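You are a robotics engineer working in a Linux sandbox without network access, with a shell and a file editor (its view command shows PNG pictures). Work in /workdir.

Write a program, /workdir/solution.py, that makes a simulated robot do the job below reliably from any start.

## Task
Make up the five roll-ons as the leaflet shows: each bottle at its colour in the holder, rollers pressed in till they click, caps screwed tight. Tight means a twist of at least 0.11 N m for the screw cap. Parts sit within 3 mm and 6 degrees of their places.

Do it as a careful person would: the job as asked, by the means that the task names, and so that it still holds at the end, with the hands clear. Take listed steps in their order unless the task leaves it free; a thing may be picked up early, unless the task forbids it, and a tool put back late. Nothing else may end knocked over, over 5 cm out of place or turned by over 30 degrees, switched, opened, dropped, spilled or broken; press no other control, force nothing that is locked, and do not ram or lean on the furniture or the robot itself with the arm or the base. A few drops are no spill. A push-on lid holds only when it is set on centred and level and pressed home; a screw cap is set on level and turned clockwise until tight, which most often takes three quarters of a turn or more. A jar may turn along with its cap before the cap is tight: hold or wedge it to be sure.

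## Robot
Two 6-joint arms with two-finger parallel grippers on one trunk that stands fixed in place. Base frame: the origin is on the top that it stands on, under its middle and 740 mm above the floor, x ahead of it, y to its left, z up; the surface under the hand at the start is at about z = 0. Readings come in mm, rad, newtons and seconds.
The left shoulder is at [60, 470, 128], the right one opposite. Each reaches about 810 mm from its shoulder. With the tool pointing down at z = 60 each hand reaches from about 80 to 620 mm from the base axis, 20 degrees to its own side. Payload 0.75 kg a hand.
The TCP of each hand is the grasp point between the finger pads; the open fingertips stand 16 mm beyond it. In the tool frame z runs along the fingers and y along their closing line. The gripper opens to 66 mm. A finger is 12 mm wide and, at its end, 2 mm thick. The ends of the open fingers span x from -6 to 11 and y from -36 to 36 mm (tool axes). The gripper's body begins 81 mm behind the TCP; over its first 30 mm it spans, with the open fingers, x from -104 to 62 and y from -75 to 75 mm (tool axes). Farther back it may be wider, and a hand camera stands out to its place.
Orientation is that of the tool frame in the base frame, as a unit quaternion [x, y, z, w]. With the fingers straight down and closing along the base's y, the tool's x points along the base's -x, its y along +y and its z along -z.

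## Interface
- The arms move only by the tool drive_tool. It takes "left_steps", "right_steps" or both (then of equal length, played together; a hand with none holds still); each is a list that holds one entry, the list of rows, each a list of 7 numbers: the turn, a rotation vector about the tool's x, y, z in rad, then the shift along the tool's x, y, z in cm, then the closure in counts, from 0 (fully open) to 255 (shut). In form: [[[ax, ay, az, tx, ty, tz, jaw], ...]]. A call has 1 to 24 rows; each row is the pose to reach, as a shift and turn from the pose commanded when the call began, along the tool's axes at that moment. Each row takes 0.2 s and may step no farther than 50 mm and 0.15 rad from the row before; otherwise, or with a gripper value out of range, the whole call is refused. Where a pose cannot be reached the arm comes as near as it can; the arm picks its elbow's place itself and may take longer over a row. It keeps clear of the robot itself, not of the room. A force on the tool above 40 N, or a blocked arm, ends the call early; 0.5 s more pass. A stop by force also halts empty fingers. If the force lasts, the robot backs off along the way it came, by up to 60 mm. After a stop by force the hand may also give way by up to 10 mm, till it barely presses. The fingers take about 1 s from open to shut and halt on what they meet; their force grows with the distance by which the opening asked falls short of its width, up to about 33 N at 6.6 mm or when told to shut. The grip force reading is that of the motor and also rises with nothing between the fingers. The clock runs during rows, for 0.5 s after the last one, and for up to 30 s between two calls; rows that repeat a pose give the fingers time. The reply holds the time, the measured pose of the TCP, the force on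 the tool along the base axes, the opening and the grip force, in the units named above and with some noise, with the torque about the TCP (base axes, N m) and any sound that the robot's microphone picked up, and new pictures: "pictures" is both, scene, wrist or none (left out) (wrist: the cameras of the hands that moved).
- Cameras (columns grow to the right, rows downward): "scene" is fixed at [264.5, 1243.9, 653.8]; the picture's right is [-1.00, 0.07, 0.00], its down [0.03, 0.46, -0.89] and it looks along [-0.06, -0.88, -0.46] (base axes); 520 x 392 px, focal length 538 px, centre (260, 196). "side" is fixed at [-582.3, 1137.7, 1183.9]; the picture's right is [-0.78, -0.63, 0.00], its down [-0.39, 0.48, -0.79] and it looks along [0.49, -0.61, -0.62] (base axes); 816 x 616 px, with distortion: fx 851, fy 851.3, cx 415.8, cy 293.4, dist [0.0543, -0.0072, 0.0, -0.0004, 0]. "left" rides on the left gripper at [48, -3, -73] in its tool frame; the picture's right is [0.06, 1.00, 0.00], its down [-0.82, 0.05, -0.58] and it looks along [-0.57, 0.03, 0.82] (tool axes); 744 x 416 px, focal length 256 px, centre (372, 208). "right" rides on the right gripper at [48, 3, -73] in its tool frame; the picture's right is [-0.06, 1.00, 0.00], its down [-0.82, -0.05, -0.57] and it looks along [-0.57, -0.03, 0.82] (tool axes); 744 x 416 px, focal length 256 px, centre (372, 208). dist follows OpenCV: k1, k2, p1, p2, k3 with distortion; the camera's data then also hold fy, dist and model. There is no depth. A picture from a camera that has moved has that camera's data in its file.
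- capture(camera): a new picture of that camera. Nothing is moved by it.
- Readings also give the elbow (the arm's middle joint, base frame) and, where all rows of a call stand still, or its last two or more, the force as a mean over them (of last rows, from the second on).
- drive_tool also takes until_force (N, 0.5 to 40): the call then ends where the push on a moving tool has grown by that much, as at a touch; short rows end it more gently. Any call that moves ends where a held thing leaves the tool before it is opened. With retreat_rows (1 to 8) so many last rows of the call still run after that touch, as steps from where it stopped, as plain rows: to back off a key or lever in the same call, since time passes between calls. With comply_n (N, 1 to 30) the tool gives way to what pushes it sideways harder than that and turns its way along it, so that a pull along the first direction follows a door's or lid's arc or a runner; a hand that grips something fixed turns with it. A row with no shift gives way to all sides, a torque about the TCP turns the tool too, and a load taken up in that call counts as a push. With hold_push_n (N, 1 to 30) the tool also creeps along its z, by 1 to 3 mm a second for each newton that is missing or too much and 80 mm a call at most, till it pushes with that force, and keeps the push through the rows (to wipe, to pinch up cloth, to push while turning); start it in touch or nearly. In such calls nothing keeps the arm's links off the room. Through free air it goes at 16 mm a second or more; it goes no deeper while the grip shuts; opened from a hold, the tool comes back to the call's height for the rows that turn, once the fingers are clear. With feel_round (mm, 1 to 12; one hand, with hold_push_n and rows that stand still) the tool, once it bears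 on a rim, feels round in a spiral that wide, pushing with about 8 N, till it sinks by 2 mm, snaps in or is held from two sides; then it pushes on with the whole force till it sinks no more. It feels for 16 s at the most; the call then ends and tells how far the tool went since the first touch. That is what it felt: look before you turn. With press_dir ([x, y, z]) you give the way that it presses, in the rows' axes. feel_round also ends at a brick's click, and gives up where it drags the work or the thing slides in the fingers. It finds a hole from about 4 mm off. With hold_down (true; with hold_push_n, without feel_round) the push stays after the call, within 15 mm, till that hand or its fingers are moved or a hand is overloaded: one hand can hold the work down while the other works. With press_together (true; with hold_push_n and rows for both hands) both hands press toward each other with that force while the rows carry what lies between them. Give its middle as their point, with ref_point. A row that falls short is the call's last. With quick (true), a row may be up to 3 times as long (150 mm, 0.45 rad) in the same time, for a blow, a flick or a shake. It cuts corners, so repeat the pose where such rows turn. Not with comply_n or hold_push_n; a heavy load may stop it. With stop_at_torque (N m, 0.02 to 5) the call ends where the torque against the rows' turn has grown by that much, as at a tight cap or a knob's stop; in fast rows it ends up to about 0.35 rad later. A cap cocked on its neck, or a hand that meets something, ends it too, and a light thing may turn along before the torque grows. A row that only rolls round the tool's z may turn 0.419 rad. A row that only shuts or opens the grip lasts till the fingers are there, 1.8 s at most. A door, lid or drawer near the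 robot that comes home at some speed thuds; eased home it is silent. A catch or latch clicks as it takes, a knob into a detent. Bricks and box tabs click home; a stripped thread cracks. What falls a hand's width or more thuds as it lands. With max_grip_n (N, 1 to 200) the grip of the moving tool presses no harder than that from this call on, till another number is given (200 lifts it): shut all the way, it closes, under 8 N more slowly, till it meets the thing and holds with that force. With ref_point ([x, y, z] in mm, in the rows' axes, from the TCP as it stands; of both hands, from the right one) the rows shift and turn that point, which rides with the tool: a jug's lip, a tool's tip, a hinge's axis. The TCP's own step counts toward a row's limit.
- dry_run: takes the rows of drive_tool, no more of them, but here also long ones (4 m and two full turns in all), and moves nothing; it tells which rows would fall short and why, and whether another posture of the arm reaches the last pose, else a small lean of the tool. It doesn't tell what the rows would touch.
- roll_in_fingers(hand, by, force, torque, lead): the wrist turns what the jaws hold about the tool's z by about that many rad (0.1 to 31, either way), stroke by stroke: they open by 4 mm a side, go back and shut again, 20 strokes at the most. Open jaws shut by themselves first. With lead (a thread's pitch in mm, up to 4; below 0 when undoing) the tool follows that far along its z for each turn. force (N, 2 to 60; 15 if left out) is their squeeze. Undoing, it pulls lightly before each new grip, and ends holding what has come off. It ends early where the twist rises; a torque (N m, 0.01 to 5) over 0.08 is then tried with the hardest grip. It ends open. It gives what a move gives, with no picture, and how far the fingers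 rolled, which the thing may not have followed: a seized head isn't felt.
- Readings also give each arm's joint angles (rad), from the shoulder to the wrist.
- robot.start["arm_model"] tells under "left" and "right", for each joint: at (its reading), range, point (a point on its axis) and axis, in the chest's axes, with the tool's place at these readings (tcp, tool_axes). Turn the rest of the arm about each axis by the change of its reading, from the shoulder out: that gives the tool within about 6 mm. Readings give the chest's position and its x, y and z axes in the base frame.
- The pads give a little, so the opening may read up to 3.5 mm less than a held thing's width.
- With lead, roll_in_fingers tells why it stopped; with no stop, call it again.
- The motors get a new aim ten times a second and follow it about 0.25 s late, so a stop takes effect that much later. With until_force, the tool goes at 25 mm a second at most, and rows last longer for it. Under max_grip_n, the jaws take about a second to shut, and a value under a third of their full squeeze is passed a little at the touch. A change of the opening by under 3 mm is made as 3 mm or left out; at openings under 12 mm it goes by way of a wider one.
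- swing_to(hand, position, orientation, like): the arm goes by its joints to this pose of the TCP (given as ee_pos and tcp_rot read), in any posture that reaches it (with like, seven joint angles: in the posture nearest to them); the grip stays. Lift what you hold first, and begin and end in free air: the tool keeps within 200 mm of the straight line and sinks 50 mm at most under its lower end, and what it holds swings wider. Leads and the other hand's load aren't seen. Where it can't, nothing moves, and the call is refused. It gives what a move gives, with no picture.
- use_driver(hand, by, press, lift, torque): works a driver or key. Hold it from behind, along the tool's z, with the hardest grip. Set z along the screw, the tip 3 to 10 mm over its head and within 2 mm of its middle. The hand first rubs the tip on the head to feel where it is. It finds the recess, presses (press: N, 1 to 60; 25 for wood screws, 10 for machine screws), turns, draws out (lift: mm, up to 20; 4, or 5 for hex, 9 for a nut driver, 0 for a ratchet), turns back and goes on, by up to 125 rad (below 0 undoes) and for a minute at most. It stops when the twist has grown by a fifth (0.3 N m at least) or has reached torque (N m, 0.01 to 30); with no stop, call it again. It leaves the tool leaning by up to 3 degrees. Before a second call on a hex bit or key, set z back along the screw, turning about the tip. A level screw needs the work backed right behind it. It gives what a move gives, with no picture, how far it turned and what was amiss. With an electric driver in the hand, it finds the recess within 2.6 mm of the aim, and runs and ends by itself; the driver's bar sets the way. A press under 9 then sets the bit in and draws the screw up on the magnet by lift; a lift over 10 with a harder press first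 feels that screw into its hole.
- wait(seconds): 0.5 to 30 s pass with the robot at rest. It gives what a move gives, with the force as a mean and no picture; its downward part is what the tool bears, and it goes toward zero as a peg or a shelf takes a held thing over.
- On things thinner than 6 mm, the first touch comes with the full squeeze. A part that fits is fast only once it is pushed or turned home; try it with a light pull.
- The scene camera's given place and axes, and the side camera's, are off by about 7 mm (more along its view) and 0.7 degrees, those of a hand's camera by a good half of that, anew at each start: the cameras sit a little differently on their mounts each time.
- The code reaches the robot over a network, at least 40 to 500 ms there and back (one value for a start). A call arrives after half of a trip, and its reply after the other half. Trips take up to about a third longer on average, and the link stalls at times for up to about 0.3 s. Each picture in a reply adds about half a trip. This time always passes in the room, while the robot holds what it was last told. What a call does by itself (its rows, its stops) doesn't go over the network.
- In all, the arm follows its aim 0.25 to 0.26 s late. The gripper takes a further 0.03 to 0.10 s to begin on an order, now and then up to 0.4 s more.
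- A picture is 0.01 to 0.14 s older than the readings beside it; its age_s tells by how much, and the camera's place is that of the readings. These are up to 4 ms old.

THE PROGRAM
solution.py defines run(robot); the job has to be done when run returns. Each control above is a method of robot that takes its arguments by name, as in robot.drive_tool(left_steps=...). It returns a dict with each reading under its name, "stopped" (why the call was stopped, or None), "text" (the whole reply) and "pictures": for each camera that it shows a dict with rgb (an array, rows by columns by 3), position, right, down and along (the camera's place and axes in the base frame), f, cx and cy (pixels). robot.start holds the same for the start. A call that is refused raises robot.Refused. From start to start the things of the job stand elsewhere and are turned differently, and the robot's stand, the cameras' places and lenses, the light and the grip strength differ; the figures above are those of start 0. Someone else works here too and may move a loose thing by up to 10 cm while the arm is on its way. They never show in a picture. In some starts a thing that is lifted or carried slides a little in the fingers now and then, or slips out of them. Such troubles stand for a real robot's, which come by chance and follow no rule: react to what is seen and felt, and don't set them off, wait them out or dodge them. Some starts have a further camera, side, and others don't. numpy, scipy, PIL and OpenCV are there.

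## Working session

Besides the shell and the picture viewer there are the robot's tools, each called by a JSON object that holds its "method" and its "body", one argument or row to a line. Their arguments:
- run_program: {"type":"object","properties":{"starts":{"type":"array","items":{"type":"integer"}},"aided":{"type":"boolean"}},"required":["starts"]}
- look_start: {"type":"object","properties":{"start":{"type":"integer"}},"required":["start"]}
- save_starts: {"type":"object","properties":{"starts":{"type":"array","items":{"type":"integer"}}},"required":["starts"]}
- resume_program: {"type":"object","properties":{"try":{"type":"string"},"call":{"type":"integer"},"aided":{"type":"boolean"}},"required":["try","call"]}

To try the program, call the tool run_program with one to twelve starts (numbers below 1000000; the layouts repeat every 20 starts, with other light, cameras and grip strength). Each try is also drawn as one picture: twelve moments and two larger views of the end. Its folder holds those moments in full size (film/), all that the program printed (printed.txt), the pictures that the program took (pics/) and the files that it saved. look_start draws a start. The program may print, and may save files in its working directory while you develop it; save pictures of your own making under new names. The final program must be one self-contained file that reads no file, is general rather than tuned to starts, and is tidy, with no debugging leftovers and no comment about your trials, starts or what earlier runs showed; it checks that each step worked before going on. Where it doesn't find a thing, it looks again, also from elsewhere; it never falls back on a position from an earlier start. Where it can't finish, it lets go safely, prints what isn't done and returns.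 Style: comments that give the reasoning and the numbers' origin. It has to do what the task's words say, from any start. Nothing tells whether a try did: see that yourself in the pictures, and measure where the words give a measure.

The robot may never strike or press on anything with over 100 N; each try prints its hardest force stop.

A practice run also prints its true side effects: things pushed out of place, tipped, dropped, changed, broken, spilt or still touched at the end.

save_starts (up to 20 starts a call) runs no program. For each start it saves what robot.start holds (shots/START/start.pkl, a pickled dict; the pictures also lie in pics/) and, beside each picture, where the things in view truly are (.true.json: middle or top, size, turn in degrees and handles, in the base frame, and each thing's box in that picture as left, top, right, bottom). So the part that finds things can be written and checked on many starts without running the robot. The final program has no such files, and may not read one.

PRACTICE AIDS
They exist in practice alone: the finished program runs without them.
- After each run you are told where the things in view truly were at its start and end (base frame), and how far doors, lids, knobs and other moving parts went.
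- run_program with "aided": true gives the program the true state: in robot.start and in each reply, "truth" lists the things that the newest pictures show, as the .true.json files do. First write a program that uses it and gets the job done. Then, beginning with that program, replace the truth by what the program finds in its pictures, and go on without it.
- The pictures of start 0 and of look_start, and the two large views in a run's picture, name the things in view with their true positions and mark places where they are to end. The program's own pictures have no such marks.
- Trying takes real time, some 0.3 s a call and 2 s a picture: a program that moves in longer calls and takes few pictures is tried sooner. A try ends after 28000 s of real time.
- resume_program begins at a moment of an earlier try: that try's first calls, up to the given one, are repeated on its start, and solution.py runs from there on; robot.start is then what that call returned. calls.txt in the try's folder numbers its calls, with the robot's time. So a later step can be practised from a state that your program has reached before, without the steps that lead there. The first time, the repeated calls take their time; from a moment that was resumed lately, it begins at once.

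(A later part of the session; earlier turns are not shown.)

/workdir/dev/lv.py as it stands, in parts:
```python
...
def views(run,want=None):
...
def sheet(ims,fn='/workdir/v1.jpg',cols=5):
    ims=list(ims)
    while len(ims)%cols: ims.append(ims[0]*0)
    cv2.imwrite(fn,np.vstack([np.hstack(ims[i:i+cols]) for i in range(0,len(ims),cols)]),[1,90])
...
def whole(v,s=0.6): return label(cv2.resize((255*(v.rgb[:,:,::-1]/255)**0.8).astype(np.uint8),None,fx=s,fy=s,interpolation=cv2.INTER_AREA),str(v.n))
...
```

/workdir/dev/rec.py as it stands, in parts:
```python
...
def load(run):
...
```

```bash
cd /workdir/dev; cat tracer.py lv.py t8.py show.py build.py; cat ../solution.py; ls ../runs; ls ../shots | head -30
```

```text
"""dev: runs main with a log of calls (log.pkl) and of method results (trace.txt)"""
import time,pickle,numpy as np,traceback,copy
from rec import Rec
np.set_printoptions(precision=1,suppress=True,linewidth=250)
def show(M,x):
    if isinstance(x,M.Pose):
        s='<%.1f %.1f %.1f y%.0f'%(*x.p,np.degrees(x.yaw))
        if 0.02<x.tilt<2: s+=' t%.0f'%np.degrees(x.tilt)
        if hasattr(x,'support'): s+=' s%.2f n%d'%(x.support,x.count)
        if getattr(x,'colour',None) is not None: s+=' c%d'%x.colour
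        return s+'>'
    if isinstance(x,M.Kind): return x.name
    if isinstance(x,M.Arm): return x.side[0].upper()
    if isinstance(x,(M.View,M.Job)) or callable(x): return ''
    if isinstance(x,(list,tuple)): return '['+' '.join(show(M,y) for y in x[:7])+']'
    if isinstance(x,(float,np.floating)): return '%.2f'%x
    return str(x)
def install(M,robot,out):
    depth=[0]
    def wrapf(owner,name,enter=False,extra=None):
        fn=getattr(owner,name); static=isinstance(owner,type) and isinstance(owner.__dict__.get(name),staticmethod)
        def w(*a,**k):
            head=name+'('+','.join(s for s in (show(M,x) for x in a if not(isinstance(x,list) and name!='x')) if s)+')'
            if enter: out.write('%4d '%robot.n+' '*depth[0]+head+'\n')
            depth[0]+=1
            try: r=fn(*a,**k)
            except Exception as e:
                out.write('%4d '%robot.n+' '*depth[0]+'!! %s %r\n'%(name,e)); raise
            finally: depth[0]-=1; out.flush()
            out.write('%4d '%robot.n+' '*depth[0]+(name if enter else head)+' -> '+(extra(a,r) if extra else show(M,r))+'\n'); out.flush()
            return r
        setattr(owner,name,staticmethod(w) if static else w)
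    st=lambda h:'%s F%s gap%.1f %s %s'%(show(M,h.tool),h.force,h.gap,h.stopped or '',[s for s in h.sounds if s][-2:] or '')
    for n in('add','search','take','set_down','offer','screw','clear_hands'): wrapf(M.Job,n,True)
    for n in('inspect','see_base','grip_for'): wrapf(M.Job,n)
    for n in getattr(M,'TRACED',()): wrapf(M.Job,n,True)
    wrapf(M.Job,'calibrate',extra=lambda a,r:'%s L%s R%s %s'%(r,(a[0].left.error*1e3).round(),(a[0].right.error*1e3).round(),show(M,a[0].holder)))
    wrapf(M.Job,'lower',extra=lambda a,r:'foot %s '%(a[2].inverse()*a[1].tool*a[1].held).p+st(a[1]))
    wrapf(M.Job,'press',extra=lambda a,r:st(a[0]))
    wrapf(M.Hand,'find_mount'); wrapf(M,'spot')
    wrapf(M.Hand,'see_held',extra=lambda a,r:show(M,r)+' held'+show(M,a[0].held))
    wrapf(M.Hand,'close_on',extra=lambda a,r:'gap %.1f held %s'%(a[0].gap,show(M,a[0].held)))
    wrapf(M.Hand,'let_go',extra=lambda a,r:st(a[0]))
    look=M.Hand.look
    def lk(h):
        v=look(h); v.n=robot.n; robot.note('view',robot.n,h.side,h.gap,(h.tool.p,h.tool.R),(h.mount.p,h.mount.R),h.kind and h.kind.name,h.held and (h.held.p,h.held.R)); return v
    M.Hand.look=lk
    play=M.Arm.play
    def pl(h,aims,**o):
        try: play(h,aims,**o)
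        finally:
            if h.stopped or h.sounds[-1:] not in([''],[]) or 'stop_at_torque' in o: out.write('%4d      ~ %s %s q5 %.2f\n'%(robot.n,list(o),st(h),h.q[5]))
    M.Arm.play=pl
def go(M,robot,fn=None):
    robot=Rec(robot); out=open('trace.txt','w'); install(M,robot,out); t=time.time(); c=time.process_time()
    try: (fn or M.run)(robot)
    except Exception: out.write(traceback.format_exc()); raise
    finally: out.write('real %.0f cpu %.0f\n'%(time.time()-t,time.process_time()-c)); out.flush()
"""dev: views of a traced run"""
import numpy as np,cv2,glob
from rec import load,unpack
from main import *
import main as M
np.set_printoptions(precision=1,suppress=True,linewidth=220)
def views(run,want=None):
    out={}; last=None; n=0
    for name,k,r in load(run):
        if name=='capture': last=r
        if name=='note' and k[0]=='view' and (want is None or k[1] in want):
            _,n,side,gap,tool,mount,kind,held=k; pic=unpack(last['pictures'][side])
            tool,mount=Pose(*tool),Pose(*mount); v=View(pic,tool*mount)
            for hull in FINGER_HULLS:
                for sign in(1,-1): v.hide(tool((hull+SIDEWAYS*gap/2)*[1,sign,1]))
            v.rgb,v.tool,v.mount,v.gap,v.side,v.n,v.run=pic['rgb'],tool,mount,gap,side,n,run
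            v.kind={x.name:x for x in KINDS}.get(kind); v.held=held and Pose(*held); v.truth=last.get('truth') or []
            out[n]=v
    return out
def draw(view,fits=(),half=None,size=320,centre=None,gamma=0.8,text=''):
    """fits: (outline,pose)"""
    pts=[]
    for outline,pose in fits:
        for P,N,gate,bias in outline(view,pose):
            if not len(P): continue
            uv=view.project(pose(P)); sh,ok,st=find_edges(view,uv+bias*N,N,2,gate)
            pts+=[(u,(255,128,0) if not s else (0,255,0) if g else (0,0,255)) for u,g,s in zip(uv,ok&(abs(sh)<1),view.sees(uv))]
    U=np.array([p[0] for p in pts]) if pts else np.array([[172,8],[572,408.]])
    c=np.array(centre) if centre is not None else (U.min(0)+U.max(0))/2
    half=half or (U.max(0)-U.min(0)).max()*0.62; z=size/2/half
    im=cv2.warpAffine(view.rgb[:,:,::-1]//1,np.array([[z,0,size/2-z*c[0]],[0,z,size/2-z*c[1]]]),(size,size),flags=cv2.INTER_CUBIC)
    im=(255*(im/255)**gamma).astype(np.uint8)
    for u,col in pts: cv2.circle(im,tuple(np.int32(((u-c)*z+size/2)*8)),7,col,-1,cv2.LINE_AA,3)
    return label(im,text)
def sheet(ims,fn='/workdir/v1.jpg',cols=5):
    ims=list(ims)
    while len(ims)%cols: ims.append(ims[0]*0)
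    cv2.imwrite(fn,np.vstack([np.hstack(ims[i:i+cols]) for i in range(0,len(ims),cols)]),[1,90])
def label(im,t):
    for i,l in enumerate(t.split('\n')): cv2.putText(im,l,(3,13+14*i),0,0.42,(0,0,0),3); cv2.putText(im,l,(3,13+14*i),0,0.42,(0,255,255),1)
    return im
def whole(v,s=0.6): return label(cv2.resize((255*(v.rgb[:,:,::-1]/255)**0.8).astype(np.uint8),None,fx=s,fy=s,interpolation=cv2.INTER_AREA),str(v.n))
def frame(V):
    """true frame -> program frame, from the run's holder"""
    import re
    run=next(iter(V.values())).run
    l=[l for l in open(glob.glob(f'/workdir/runs/{run}*')[0]+'/trace.txt') if 'calibrate' in l][-1]
    x,y,z,a=map(float,re.search(r'<(\S+) (\S+) (\S+) y(\S+?)>',l).groups())
    h=[t for v in V.values() for t in v.truth if 'holder' in t['name']][0]
    return np.array([x,y,0])-[*h['centre'][:2],0]
def things(v,name,off=0):
    return [Pose(np.array([*t['centre'][:2],t['foot_top_z'][0]])+off,rot(UP*np.radians(t['yaw']))) for t in v.truth if name in t['name'] and not t['tilt']]
from lv import *
import sys,pickle
kind={'r':ROLLER,'c':CAP,'b':BOTTLE}[sys.argv[1]]; rows=[]; miss=[]; ims=[]
def feats(v,p):
    if kind is ROLLER:
        ball=v.colours(p(np.vstack([ring(r,24,16) for r in(1.5,3,4.5)]))); sh=v.colours(p(ring(8.6,20.5,40)))
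        if not ball.size or not sh.size: return [0]*6
        vb,vs=ball.max(-1),sh.max(-1); table=np.percentile(v.image[::8,::8].max(-1)[v.free[::8,::8]>0],75)
        return [np.median(vb)/np.median(vs),vb.std()/vb.mean(),hsv(median_colour(ball))[1].item(),hsv(median_colour(sh))[1].item(),np.median(vs)/table,np.subtract(*np.percentile(vs,[75,25]))/np.median(vs)]
    top=v.colours(p(np.vstack([ring(r,kind.height,16) for r in(3,7,11)]))); h,s,val=hsv(median_colour(top))
    return [h.item()/100,s.item(),val.item(),np.subtract(*np.percentile(top.max(-1),[75,25]))/np.median(top.max(-1)),0,0]
for run in sys.argv[2:]:
    V=views(run); off=frame(V)
    for n,v in V.items():
        if v.kind or n<25: continue
        T=things(v,kind.name,off); S=spot(v,kind)
        def dist(a,b): return np.linalg.norm(v.project(a([0,0,22]))-v.project(b([0,0,22])))*np.linalg.norm(b.p-v.camera.p)/256
        for p in S:
            t=min(T,key=lambda t:dist(p,t)) if T else None; ok=t is not None and dist(p,t)<15
            rows.append([ok,t.p[2] if ok else -1,p.p[2],p.support,apart(p.p,v.camera.p)/v.camera.p[2],*feats(v,p)])
            if not ok and p.support>.45: ims.append(draw(v,[(kind.edges,p)],size=150,text='%s %d\ns%.2f'%(run[-3:],n,p.support)))
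            if ok and t.p[2]<20 and abs(t.p[2]-p.p[2])>2.5: print('foot',run,n,t.p,p.p)
        for t in T:
            if t.p[2]<20 and v.sees(v.project(t(ring(kind.width/2+5,20,8)))).all() and apart(t.p,v.camera.p)<(v.camera.p[2]-25) and not any(dist(p,t)<15 for p in S): miss.append((run,n,t.p))
rows=np.array(rows,float); np.set_printoptions(precision=2)
print('missed',miss)
for name,sel in(('true',(rows[:,0]==1)&(rows[:,1]<20)&(rows[:,4]<1)),('false',rows[:,0]==0)):
    print(name,sel.sum()); 
    if sel.any(): print(np.percentile(rows[sel,3:],[0,3,10,50,90,97,100],axis=0))
pickle.dump(rows,open('rows.pkl','wb'))
if ims: sheet(ims[:72],cols=12)
import sys,numpy as np
from rec import load
np.set_printoptions(precision=2,suppress=True,linewidth=220)
run,a,b=sys.argv[1],int(sys.argv[2]),int(sys.argv[3])
n=0
for name,k,r in load(run):
    if name=='note':
        if a<=n<=b: print('   #',*k)
        continue
    if name=='refused':
        if a<=n<=b: print('REFUSED',k['name'],r)
        continue
    if name!='start': n+=1
    if not a<=n<=b or name=='start': continue
    if name=='capture': print(n,'cap',k['camera']); continue
    side=k.get('hand') or ('left' if 'left_steps' in k else 'right')
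    o={x:y for x,y in k.items() if 'steps' not in x and x!='hand'}
    rows=k.get(side+'_steps',[[]])[0]
    if name=='dry_run': print(n,name,r.get('text')); continue
    print(n,side[0],name[:5],len(rows),np.round(rows[-1],2) if rows else '',o or '','->',np.array(r[side+'_ee_pos']),'F',np.array(r[side+'_wrist_force']),'Mz',r[side+'_moment'][2],'gap',r[side+'_finger_gap'],r['stopped'] or '', r.get('sound',''))
    if len(sys.argv)>4:
        print('     ',' | '.join(l for l in r['text'].split('\n') if not l.startswith(('left_','right_','chest','clock','left joints','right joints'))), np.array(r[side+'_joint angles']))
"""joins the parts into dev/main.py"""
import os
d=os.path.dirname(os.path.abspath(__file__))
parts=[''.join(l for l in open(f'{d}/{n}.py') if '# DEV' not in l).strip('\n') for n in('p1_arm','p2_see','p3_hand','p4_job')]
open(d+'/main.py','w').write('\n\n\n'.join(parts)+'\n')
import sys
sys.path.insert(0,'/workdir/dev')
import main, tracer
def run(robot):
    tracer.go(main,robot)
002_start0
003_start13
003_start3
003_start6
004_start7
005_start11
005_start14
005_start8
006_start0
006_start11
007_start0
008_start0
009_start8
010_start0
011_start0
012_start0
013_start0
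014_start0
015_start0
016_start0
017_start0
018_start0
019_start0
020_start0
021_start0
021_start3
0
1
10
11
12
13
14
15
16
17
18
19
2
3
4
5
6
7
8
9
```

View /workdir/start0/pics/000_side.png

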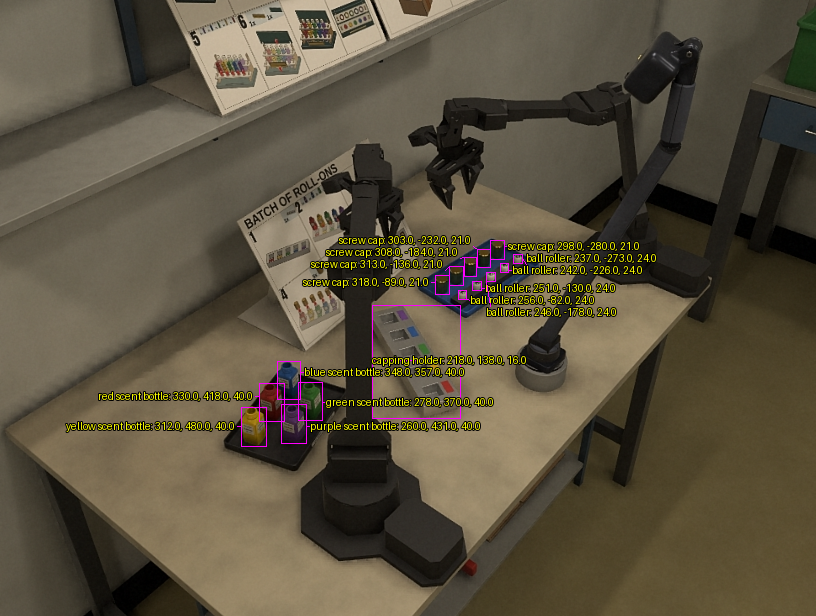

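```bash
cd /workdir/runs; cut -c1-200 021_start0/trace.txt | sed -n '1,400p' | grep -v grip_for | awk 'NR>95' | head -170
```

```text
 161  take(L,bottle,3,<343.7 353.0 3.9 y19 s0.93 n83 c3>,-0.00)
 165   spot(bottle) -> [<343.6 353.7 4.8 y16 s0.94 n112 c3> <254.6 429.6 4.5 y14 s0.85 n49 c4>]
 170   close_on(L,bottle,<344.0 354.1 5.2 y18 s0.79 n141>) -> gap 30.8 held <0.4 0.0 45.1 y180>
 170  take -> None
 170  offer(L,3,2.63)
 175   see_held(L) -> <264.3 110.6 126.8 y150> held<0.6 -0.1 48.6 y180 s0.78 n80>
 175   see_base(bottle,3,<265.6 112.5 8.0 y-29>) -> <265.5 112.7 7.5 y-29>
 178   see_held(L) -> <265.2 111.9 56.1 y151> held<0.7 -0.1 48.3 y180 s0.80 n71>
 178   see_base(bottle,3,<265.5 112.7 7.5 y-29>) -> <265.5 112.9 7.8 y-29>
 180   see_held(L) -> <264.6 114.2 20.5 y151 t1> held<-0.2 -0.2 63.7 y180 s0.70 n54>
 180   see_base(bottle,3,<265.5 112.9 7.8 y-29>) -> <265.8 112.9 8.1 y-29>
 187   see_held(L) -> <267.6 111.5 36.4 y151> held<0.0 -0.1 63.5 y180 s0.71 n55>
 187   see_base(bottle,3,<265.8 112.9 8.1 y-29>) -> <265.8 112.8 7.9 y-29>
 189   see_held(L) -> <265.9 112.9 26.2 y151> held<-0.0 -0.1 72.6 y180 s0.61 n48>
 189   see_base(bottle,3,<265.8 112.8 7.9 y-29>) -> <265.6 112.6 7.6 y-29>
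 192   see_held(L) -> <266.3 111.9 30.8 y151 t2> held<1.1 -0.1 77.7 y180 s0.54 n43>
 192   see_base(bottle,3,<265.6 112.6 7.6 y-29>) -> <265.8 112.8 7.6 y-29>
 197   see_held(L) -> <267.1 111.6 34.4 y151 t2> held<2.9 -0.2 78.5 y180 s0.61 n45>
 197   see_base(bottle,3,<265.8 112.8 7.6 y-29>) -> <265.7 113.1 7.8 y-29>
 203  offer -> [<265.7 113.1 7.8 y-29> 2.63]
 204  lower(L,<265.7 113.1 7.8 y-29>,2.63,0.00) -> foot [1.6 0.3 2.5] <268.4 111.5 88.8 y-29> F[ 0.1 -0.4  1.7] gap30.8  
 205  let_go(L) -> <268.5 111.3 88.2 y-29> F[ 0.9 -0.1  0.9] gap45.8  
 207  inspect(L,3,1) -> True
 207 add -> None
 207 add(bottle,4)
 207  search(bottle,4)
 210   spot(bottle) -> [<254.8 428.1 4.0 y15 s0.97 n98 c4>]
 210  search -> [<254.8 428.1 4.0 y15 s0.97 n98 c4> []]
 210  take(L,bottle,4,<254.8 428.1 4.0 y15 s0.97 n98 c4>,-0.00)
 214   spot(bottle) -> [<255.3 427.4 4.8 y16 s0.93 n113 c4>]
 219   close_on(L,bottle,<255.5 427.9 5.3 y17 s0.82 n145>) -> gap 30.8 held <0.6 0.0 46.7 y180>
 219  take -> None
 219  offer(L,4,2.63)
 224   see_held(L) -> <316.3 82.6 125.4 y151> held<0.1 -0.3 48.0 y180 s0.72 n74>
 224   see_base(bottle,4,<316.3 84.3 8.0 y-29>) -> <316.4 84.5 7.3 y-29>
 226   see_held(L) -> <317.4 82.3 54.8 y150> held<0.1 -0.4 48.4 y180 s0.71 n63>
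 226   see_base(bottle,4,<316.4 84.5 7.3 y-29>) -> <316.3 84.4 7.9 y-29>
 233   see_held(L) -> <314.6 84.1 21.1 y151> held<0.4 -0.5 64.6 y180 s0.67 n52>
 233   see_base(bottle,4,<316.3 84.4 7.9 y-29>) -> <316.5 84.5 7.6 y-29>
 237   see_held(L) -> <317.9 83.6 33.4 y151 t3> held<1.6 -0.5 67.7 y180 s0.60 n46>
 237   see_base(bottle,4,<316.5 84.5 7.6 y-29>) -> <316.4 84.6 7.8 y-29>
 242   see_held(L) -> <316.3 84.9 26.5 y151> held<2.5 -0.6 76.3 y180 s0.56 n42>
 242   see_base(bottle,4,<316.4 84.6 7.8 y-29>) -> <316.3 84.4 7.7 y-29>
 245   see_held(L) -> <318.1 83.5 32.9 y151 t3> held<4.6 -0.5 79.5 y180 s0.56 n41>
 245   see_base(bottle,4,<316.3 84.4 7.7 y-29>) -> <316.3 84.4 7.3 y-29>
 252   see_held(L) -> <315.6 86.2 22.1 y151> held<5.9 -0.5 90.9 y180 s0.49 n47>
 252   see_base(bottle,4,<316.3 84.4 7.3 y-29>) -> <316.1 84.8 7.1 y-29>
 257  offer -> [<316.1 84.8 7.1 y-29> 2.63]
 258  lower(L,<316.1 84.8 7.1 y-29>,2.63,0.00) -> foot [ 0.8 -1.6  1.1] <318.8 81.7 99.2 y-29> F[ 1.1 -0.5  1.1] gap30.8  
 259  let_go(L) -> <318.6 81.8 98.2 y-29> F[ 0.6 -0.1  1.2] gap45.8  
 261  inspect(L,4,1) -> True
 261 add -> None
 261 add(roller,0)
 261  search(roller,0)
 264   spot(roller) -> []
 266   spot(roller) -> [<219.6 -272.4 0.0 y0 s0.81 n52> <227.9 -228.6 10.8 y0 s0.81 n50>]
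 266  search -> [<219.6 -272.4 0.0 y0 s0.81 n52> [<227.9 -228.6 10.8 y0 s0.81 n50>]]
 266  take(R,roller,0,<219.6 -272.4 0.0 y0 s0.81 n52>,-0.00)
 269   spot(roller) -> [<224.2 -278.5 10.8 y0 s0.76 n67> <229.4 -231.2 11.2 y0 s0.81 n61>]
 271   spot(roller) -> [<224.4 -278.6 10.8 y0 s0.79 n66> <229.7 -231.4 10.9 y-0 s0.72 n52> <235.4 -170.6 -0.3 y0 s0.75 n47>]
 278   close_on(R,roller,<224.1 -278.7 10.7 y0 s0.84 n82>) -> gap 17.2 held <1.1 0.0 27.6 y180>
 278  take -> None
 278  set_down(R,L,-0.15)
 281   see_held(R) -> <228.1 -3.4 143.8 y90 t2> held<0.9 0.0 28.6 y-180 s0.69 n47>
 283   see_held(R) -> <231.0 3.5 25.2 y90 t1> held<0.1 -0.0 31.5 y-180 s0.74 n52>
 286   let_go(R) -> <228.1 -2.8 25.9 y-90> F[1.  2.8 0.9] gap32.4  
 287  set_down -> <228.8 0.2 0.0 y90>
 287  take(L,roller,0,<228.8 0.2 0.0 y90>,[],-0.15)
 292   spot(roller) -> []
 292   !! take Trouble('the roller is no longer there')
 292  !! add Trouble('the roller is no longer there')
 292 clear_hands()
 294 clear_hands -> None
 294 add(roller,0)
 294  search(roller,0)
 298   spot(roller) -> [<224.9 -278.5 -0.1 y0 s0.70 n45> <226.1 -222.6 0.1 y0 s0.74 n46> <235.8 -182.4 11.1 y-0 s0.74 n45>]
 298  search -> [<226.1 -222.6 0.1 y0 s0.74 n46> [<224.9 -278.5 -0.1 y0 s0.70 n45> <235.8 -182.4 11.1 y-0 s0.74 n45>]]
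 298  take(R,roller,0,<226.1 -222.6 0.1 y0 s0.74 n46>,-0.00)
 301   spot(roller) -> [<235.5 -173.7 -0.4 y0 s0.73 n51>]
 305   spot(roller) -> [<236.0 -183.1 11.3 y-0 s0.70 n62> <240.3 -126.3 -0.1 y-0 s0.61 n44>]
 307   spot(roller) -> [<234.9 -176.4 -0.3 y0 s0.65 n52> <240.7 -135.1 11.2 y-0 s0.75 n53>]
 309   spot(roller) -> [<235.8 -182.5 11.3 y-0 s0.74 n64>]
 309   !! take Trouble('the roller does not stay in one place')
 309  !! add Trouble('the roller does not stay in one place')
 309 clear_hands()
 311 clear_hands -> None
 311 add(roller,0)
 311  search(roller,0)
 313   spot(roller) -> [<225.4 -277.7 -0.1 y-0 s0.70 n45> <226.0 -222.3 0.0 y0 s0.84 n53>]
 313  search -> [<226.0 -222.3 0.0 y0 s0.84 n53> [<225.4 -277.7 -0.1 y-0 s0.70 n45>]]
 313  take(R,roller,0,<226.0 -222.3 0.0 y0 s0.84 n53>,-0.00)
 316   spot(roller) -> [<229.9 -230.9 11.1 y-0 s0.81 n71> <235.7 -173.7 -0.1 y0 s0.74 n52> <241.3 -125.7 3.9 y-0 s0.71 n46>]
 318   spot(roller) -> [<235.6 -173.4 -0.2 y0 s0.66 n45> <230.1 -230.6 11.0 y-0 s0.76 n64> <240.8 -135.8 11.1 y-0 s0.83 n55>]
 323   close_on(R,roller,<229.5 -230.9 10.9 y-0 s0.88 n87>) -> gap 17.6 held <1.4 0.0 25.8 y180>
 323  take -> None
 323  set_down(R,L,-0.15)
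 326   see_held(R) -> <230.9 0.3 145.9 y90> held<1.3 -0.1 26.5 y-180 s0.78 n38>
 328   see_held(R) -> <229.9 2.4 22.1 y90 t2> held<0.6 0.2 29.4 y-180 s0.58 n40>
 331   let_go(R) -> <228.3 -1.0 26.6 y-90> F[-0.4  1.8  0.6] gap32.4  
 332  set_down -> <227.6 0.8 0.0 y90>
 332  take(L,roller,0,<227.6 0.8 0.0 y90>,[],-0.15)
 337   spot(roller) -> [<281.6 -0.3 3.1 y-0 s0.83 n69>]
 342   spot(roller) -> [<282.8 -1.2 0.5 y0 s0.88 n72> <230.4 -0.2 3.3 y0 s0.66 n54>]
 351   close_on(L,roller,<283.0 -2.4 -0.5 y0 s0.57 n51>) -> gap 17.6 held <3.3 0.0 26.5 y-180>
 351  take -> None
 351  offer(L,0,-2.34)
 355   see_held(L) -> <114.0 199.0 149.5 y-134 t2> held<2.9 -0.0 27.1 y180 s0.76 n48>
 355   see_base(roller,0,<113.5 197.0 8.0 y-29>) -> <114.1 196.3 8.0 y-30 s0.89 n75>
 357   see_held(L) -> <112.6 198.5 106.8 y-134> held<2.9 0.1 27.3 y180 s0.76 n48>
 357   see_base(roller,0,<114.1 196.3 8.0 y-30 s0.89 n75>) -> <113.5 196.4 8.3 y-30 s0.90 n86>
 364   see_held(L) -> <112.5 196.4 83.3 y-134> held<3.1 -0.0 27.3 y180 s0.76 n47>
 364   see_base(roller,0,<113.5 196.4 8.3 y-30 s0.90 n86>) -> <114.4 196.8 9.1 y-31 s0.97 n67>
 367   see_held(L) -> <114.3 197.2 84.5 y-134> held<3.2 -0.1 27.3 y180 s0.69 n43>
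 367   see_base(roller,0,<114.4 196.8 9.1 y-31 s0.97 n67>) -> <114.1 196.6 9.1 y-29 s0.90 n45>
 367  offer -> [<114.1 196.6 9.1 y-29 s0.90 n45> -2.34]
 368  lower(L,<114.1 196.6 9.1 y-29 s0.90 n45>,-2.34,64.50) -> foot [ 0.6 -1.  62.5] <116.1 197.2 99.0 y46> F[0.6 0.7 3.5] gap17.6  
 369      ~ ['hold_push_n', 'press_dir'] <116.1 196.3 96.7 y46> F[-2.   5.8 21. ] gap17.4  ['snap'] q5 -1.26
 369  press(L,16) -> <116.1 196.3 96.7 y46> F[-2.   5.8 21. ] gap17.4  ['snap']
 371  let_go(L) -> <116.4 199.9 97.0 y46> F[ 0.8  0.8 -0.6] gap32.4  ['snap']
 373  inspect(L,0,2) -> True
 373 add -> None
 373 add(roller,1)
 373  search(roller,1)
 377   spot(roller) -> [<229.1 -233.1 -0.1 y-0 s0.72 n46> <224.3 -280.3 -0.0 y-0 s0.70 n45> <231.9 -185.6 11.0 y-0 s0.62 n38>]
 377  search -> [<229.1 -233.1 -0.1 y-0 s0.72 n46> [<224.3 -280.3 -0.0 y-0 s0.70 n45> <231.9 -185.6 11.0 y-0 s0.62 n38>]]
 377  take(R,roller,1,<229.1 -233.1 -0.1 y-0 s0.72 n46>,-0.00)
 380   spot(roller) -> [<234.0 -185.4 11.1 y-0 s0.73 n53>]
 384   spot(roller) -> [<234.7 -184.8 11.2 y-0 s0.68 n56> <240.0 -137.3 11.3 y-0 s0.76 n54>]
 389   close_on(R,roller,<234.3 -184.9 11.2 y-0 s0.83 n81>) -> gap 17.6 held <-0.9 0.0 26.4 y180>
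 389  take -> None
 389  set_down(R,L,-0.00)
 392   see_held(R) -> <230.7 0.2 147.0 y90> held<-1.2 0.1 27.5 y180 s0.87 n46>
 395   see_held(R) -> <271.1 3.8 22.9 y90 t2> held<-1.8 -0.0 30.2 y-180 s0.75 n54>
 398   let_go(R) -> <268.6 -4.7 27.2 y-90> F[-1.3 -0.6 -0.2] gap32.4  
 399  set_down -> <269.3 0.2 0.0 y90>
 399  take(L,roller,1,<269.3 0.2 0.0 y90>,[],-0.00)
 405   spot(roller) -> [<271.2 -1.3 3.6 y0 s0.88 n72> <230.4 -0.0 3.6 y0 s0.82 n49>]
 412   close_on(L,roller,<271.2 -1.7 1.6 y-0 s0.71 n66>) -> gap 17.6 held <-0.2 0.0 28.0 y-180>
 412  take -> None
 412  offer(L,1,1.06)
 415   see_held(L) -> <163.9 169.3 150.8 y61 t2> held<-0.4 0.0 28.6 y-180 s0.90 n62>
 415   see_base(roller,1,<164.2 168.8 8.0 y-29>) -> <164.8 168.6 7.9 y-29 s0.95 n74>
 417   see_held(L) -> <163.6 167.6 109.7 y60 t2> held<-0.1 0.1 28.4 y180 s0.81 n56>
 417   see_base(roller,1,<164.8 168.6 7.9 y-29 s0.95 n74>) -> <164.5 169.4 7.5 y-27 s0.85 n60>
 422   see_held(L) -> <165.0 169.5 83.7 y61> held<-0.2 0.1 28.6 y180 s0.87 n60>
 422   see_base(roller,1,<164.5 169.4 7.5 y-27 s0.85 n60>) -> <164.3 169.8 7.4 y-27 s0.88 n44>
 422  offer -> [<164.3 169.8 7.4 y-27 s0.88 n44> 1.06]
 423  lower(L,<164.3 169.8 7.4 y-27 s0.88 n44>,1.06,64.50) -> foot [ 1.4 -1.  65.8] <164.7 167.4 101.7 y-119> F[-1.9 -2.   5. ] gap17.6  
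 424      ~ ['hold_push_n', 'press_dir'] <164.2 166.7 100.1 y-119> F[-2.8  1.6 16.9] gap17.6  ['snap'] q5 2.32
 424  press(L,16) -> <164.2 166.7 100.1 y-119> F[-2.8  1.6 16.9] gap17.6  ['snap']
 426  let_go(L) -> <164.5 170.7 100.5 y-119> F[-1.7  0.4 -1.3] gap32.4  ['snap']
 428  inspect(L,1,2) -> True
 428 add -> None
 428 add(roller,2)
 428  search(roller,2)
 433   spot(roller) -> [<234.2 -186.3 -0.1 y-0 s0.72 n44> <229.5 -233.5 -0.1 y-0 s0.72 n46> <224.7 -280.7 -0.1 y0 s0.70 n45>]
 433  search -> [<234.2 -186.3 -0.1 y-0 s0.72 n44> [<229.5 -233.5 -0.1 y-0 s0.72 n46> <224.7 -280.7 -0.1 y0 s0.70 n45>]]
 433  take(R,roller,2,<234.2 -186.3 -0.1 y-0 s0.72 n44>,-0.00)
 436   spot(roller) -> [<244.6 -74.8 -0.1 y0 s0.61 n40>]
 440   spot(roller) -> [<227.5 -3.7 3.8 y0 s0.71 n46>]
 444   spot(roller) -> [<227.8 -1.6 3.7 y0 s0.83 n68>]
 451   !! take Trouble('the roller is not between the fingers')
 451  !! add Trouble('the roller is not between the fingers')
 451 clear_hands()
 453 clear_hands -> None
 453 add(roller,2)
 453  search(roller,2)
 455   spot(roller) -> [<234.6 -186.5 -0.2 y-0 s0.72 n44> <229.7 -233.7 -0.1 y-0 s0.72 n46> <224.8 -280.8 -0.0 y-0 s0.70 n45>]
 455  search -> [<234.6 -186.5 -0.2 y-0 s0.72 n44> [<229.7 -233.7 -0.1 y-0 s0.72 n46> <224.8 -280.8 -0.0 y-0 s0.70 n45>]]
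 455  take(R,roller,2,<234.6 -186.5 -0.2 y-0 s0.72 n44>,-0.00)
```

```bash
cd /workdir/dev; python build.py; time python t8.py r 021_start0 021_start3
```

```text
foot 021_start0 298 [ 240.  -180.5   11. ] [ 229.8 -178.9    0.3]
foot 021_start0 342 [283.   -1.5   0. ] [282.3  -7.9  10.9]
foot 021_start0 350 [283.   -1.5   0. ] [282.6 -13.2  10.3]
foot 021_start0 405 [271.   -0.5   0. ] [270.1  -5.9  11.4]
foot 021_start0 411 [271.   -0.5   0. ] [270.5 -10.2  10.6]
missed [('021_start0', 261, array([250. , -84.5,  11. ])), ('021_start0', 266, array([ 245. , -132.5,   11. ])), ('021_start0', 298, array([ 245. , -132.5,   11. ])), ('021_start0', 313, array([ 245. , -132.5,   11. ])), ('021_start0', 377, array([ 244. , -134.5,   11. ])), ('021_start0', 433, array([ 245. , -134.5,   11. ])), ('021_start0', 455, array([ 245. , -134.5,   11. ])), ('021_start0', 466, array([ 245. , -134.5,   11. ]))]
true 100
[[0.36 0.   0.7  0.15 0.04 0.04 0.32 0.1 ]
 [0.38 0.01 0.74 0.16 0.05 0.05 0.38 0.16]
 [0.5  0.15 0.84 0.19 0.06 0.05 0.43 0.26]
 [0.75 0.44 1.04 0.29 0.24 0.22 0.61 0.5 ]
 [0.88 0.92 1.32 0.46 0.29 0.29 0.75 0.75]
 [0.91 0.98 1.6  0.59 0.32 0.33 0.84 0.87]
 [0.98 0.99 2.17 0.66 0.35 0.38 0.9  0.95]]
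false 301
[[0.3  0.05 0.14 0.   0.05 0.05 0.23 0.05]
 [0.33 0.12 0.31 0.01 0.09 0.13 0.31 0.14]
 [0.37 0.23 0.46 0.03 0.15 0.17 0.35 0.18]
 [0.47 0.48 1.02 0.12 0.4  0.47 0.51 0.41]
 [0.61 0.83 1.39 0.3  0.84 0.78 1.02 0.93]
 [0.69 1.09 1.75 0.43 0.96 0.91 1.57 1.34]
 [0.75 1.22 2.24 1.28 1.   0.97 1.85 2.09]]
real	0m14.707s
user	0m14.139s
sys	0m0.996s
```

```bash
cd /workdir/dev; cat > t9.py <<'E'
from lv import *
import pickle
r=pickle.load(open('rows.pkl','rb'))
np.set_printoptions(precision=2)
ok=(r[:,5]>0.62)&(r[:,6]>0.13)&(r[:,7]<0.45)&(r[:,8]<0.45)
print(r[ok&(r[:,0]==0)][:,2:])
V=views('021_start0',[261,266,269,277,298,342,350,411])
sheet([whole(v,0.8) for v in V.values()],cols=2)
E
python t9.py
```

```text
[[ 0.03  0.51  0.35  0.69  0.14  0.36  0.43  0.4   1.01]
 [11.12  0.46  0.28  1.16  0.16  0.42  0.33  0.41  0.3 ]
 [10.98  0.35  0.32  1.2   0.16  0.4   0.42  0.35  0.29]
 [11.03  0.3   0.37  2.24  0.25  0.15  0.32  0.46  0.41]
 [ 0.09  0.51  0.36  0.71  0.14  0.36  0.44  0.4   1.2 ]
 [11.11  0.48  0.29  1.08  0.15  0.38  0.28  0.43  0.37]
 [11.55  0.44  1.15  1.41  0.14  0.32  0.43  0.36  0.66]
 [11.13  0.43  0.29  1.07  0.15  0.41  0.33  0.44  0.24]
 [ 0.01  0.46  0.16  0.96  0.15  0.18  0.17  0.7   0.44]
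 [11.08  0.57  0.44  1.95  0.18  0.15  0.38  0.51  1.34]
 [-0.16  0.52  0.53  0.74  0.22  0.27  0.25  0.35  1.38]
 [10.84  0.43  0.82  0.9   0.15  0.34  0.44  0.41  0.42]
 [10.97  0.51  0.45  1.95  0.17  0.15  0.24  0.49  1.2 ]
 [ 0.05  0.52  0.54  1.17  0.14  0.28  0.16  0.31  0.52]
 [ 0.1   0.49  0.55  1.3   0.14  0.3   0.05  0.27  0.39]
 [11.14  0.48  0.82  1.02  0.13  0.25  0.19  0.35  0.39]
 [11.    0.45  0.17  1.17  0.14  0.21  0.25  0.44  0.82]
 [ 4.1   0.45  0.32  1.08  0.16  0.18  0.19  0.36  0.19]
 [ 0.44  0.45  0.82  1.3   0.24  0.26  0.35  0.84  0.17]
 [ 0.34  0.47  0.81  1.33  0.25  0.25  0.34  0.82  0.14]
 [ 0.35  0.6   0.8   1.31  0.25  0.26  0.35  0.82  0.17]
 [11.15  0.44  0.3   0.99  0.14  0.17  0.23  0.41  0.13]
 [ 0.25  0.47  0.8   1.23  0.2   0.25  0.34  0.84  0.19]
 [-0.51  0.5   1.18  1.28  0.26  0.13  0.16  0.7   0.34]
 [ 0.16  0.4   0.7   0.73  0.19  0.32  0.33  0.7   0.24]
 [-0.18  0.46  1.22  0.9   0.25  0.34  0.33  0.63  0.26]
 [ 0.25  0.45  0.8   1.29  0.19  0.26  0.34  0.83  0.16]
 [11.17  0.53  0.29  1.23  0.14  0.35  0.32  0.34  0.42]
 [10.97  0.33  0.41  1.65  0.19  0.44  0.38  0.4   0.66]
 [11.12  0.45  0.28  1.31  0.17  0.35  0.31  0.32  0.57]
 [11.01  0.52  0.12  0.68  0.17  0.36  0.3   0.34  0.59]
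 [11.17  0.36  0.41  1.55  0.23  0.34  0.33  0.44  0.45]
 [11.03  0.45  0.12  0.7   0.16  0.36  0.29  0.34  0.49]
 [11.11  0.48  0.28  1.31  0.16  0.33  0.3   0.32  0.45]
 [11.02  0.52  0.38  1.34  0.19  0.35  0.39  0.36  0.63]
 [-0.18  0.56  0.44  0.8   0.13  0.37  0.43  0.58  0.71]
 [11.02  0.37  0.37  1.42  0.19  0.25  0.43  0.39  0.5 ]
 [ 0.12  0.36  0.49  1.41  0.15  0.05  0.13  0.76  0.43]
 [-0.23  0.56  0.41  0.82  0.14  0.39  0.4   0.61  0.54]
 [11.08  0.35  0.38  1.29  0.19  0.26  0.4   0.43  0.47]
 [ 0.06  0.43  0.68  1.09  0.14  0.05  0.13  0.81  0.23]
 [ 0.2   0.46  0.57  1.35  0.23  0.05  0.13  0.64  0.31]
 [-0.06  0.46  0.21  0.72  0.15  0.4   0.26  0.67  0.64]
 [-0.25  0.59  0.4   0.85  0.14  0.38  0.4   0.61  0.79]
 [ 0.08  0.33  0.81  1.    0.25  0.33  0.33  0.68  0.41]
 [ 0.    0.33  0.79  1.02  0.22  0.32  0.32  0.65  0.52]]
```

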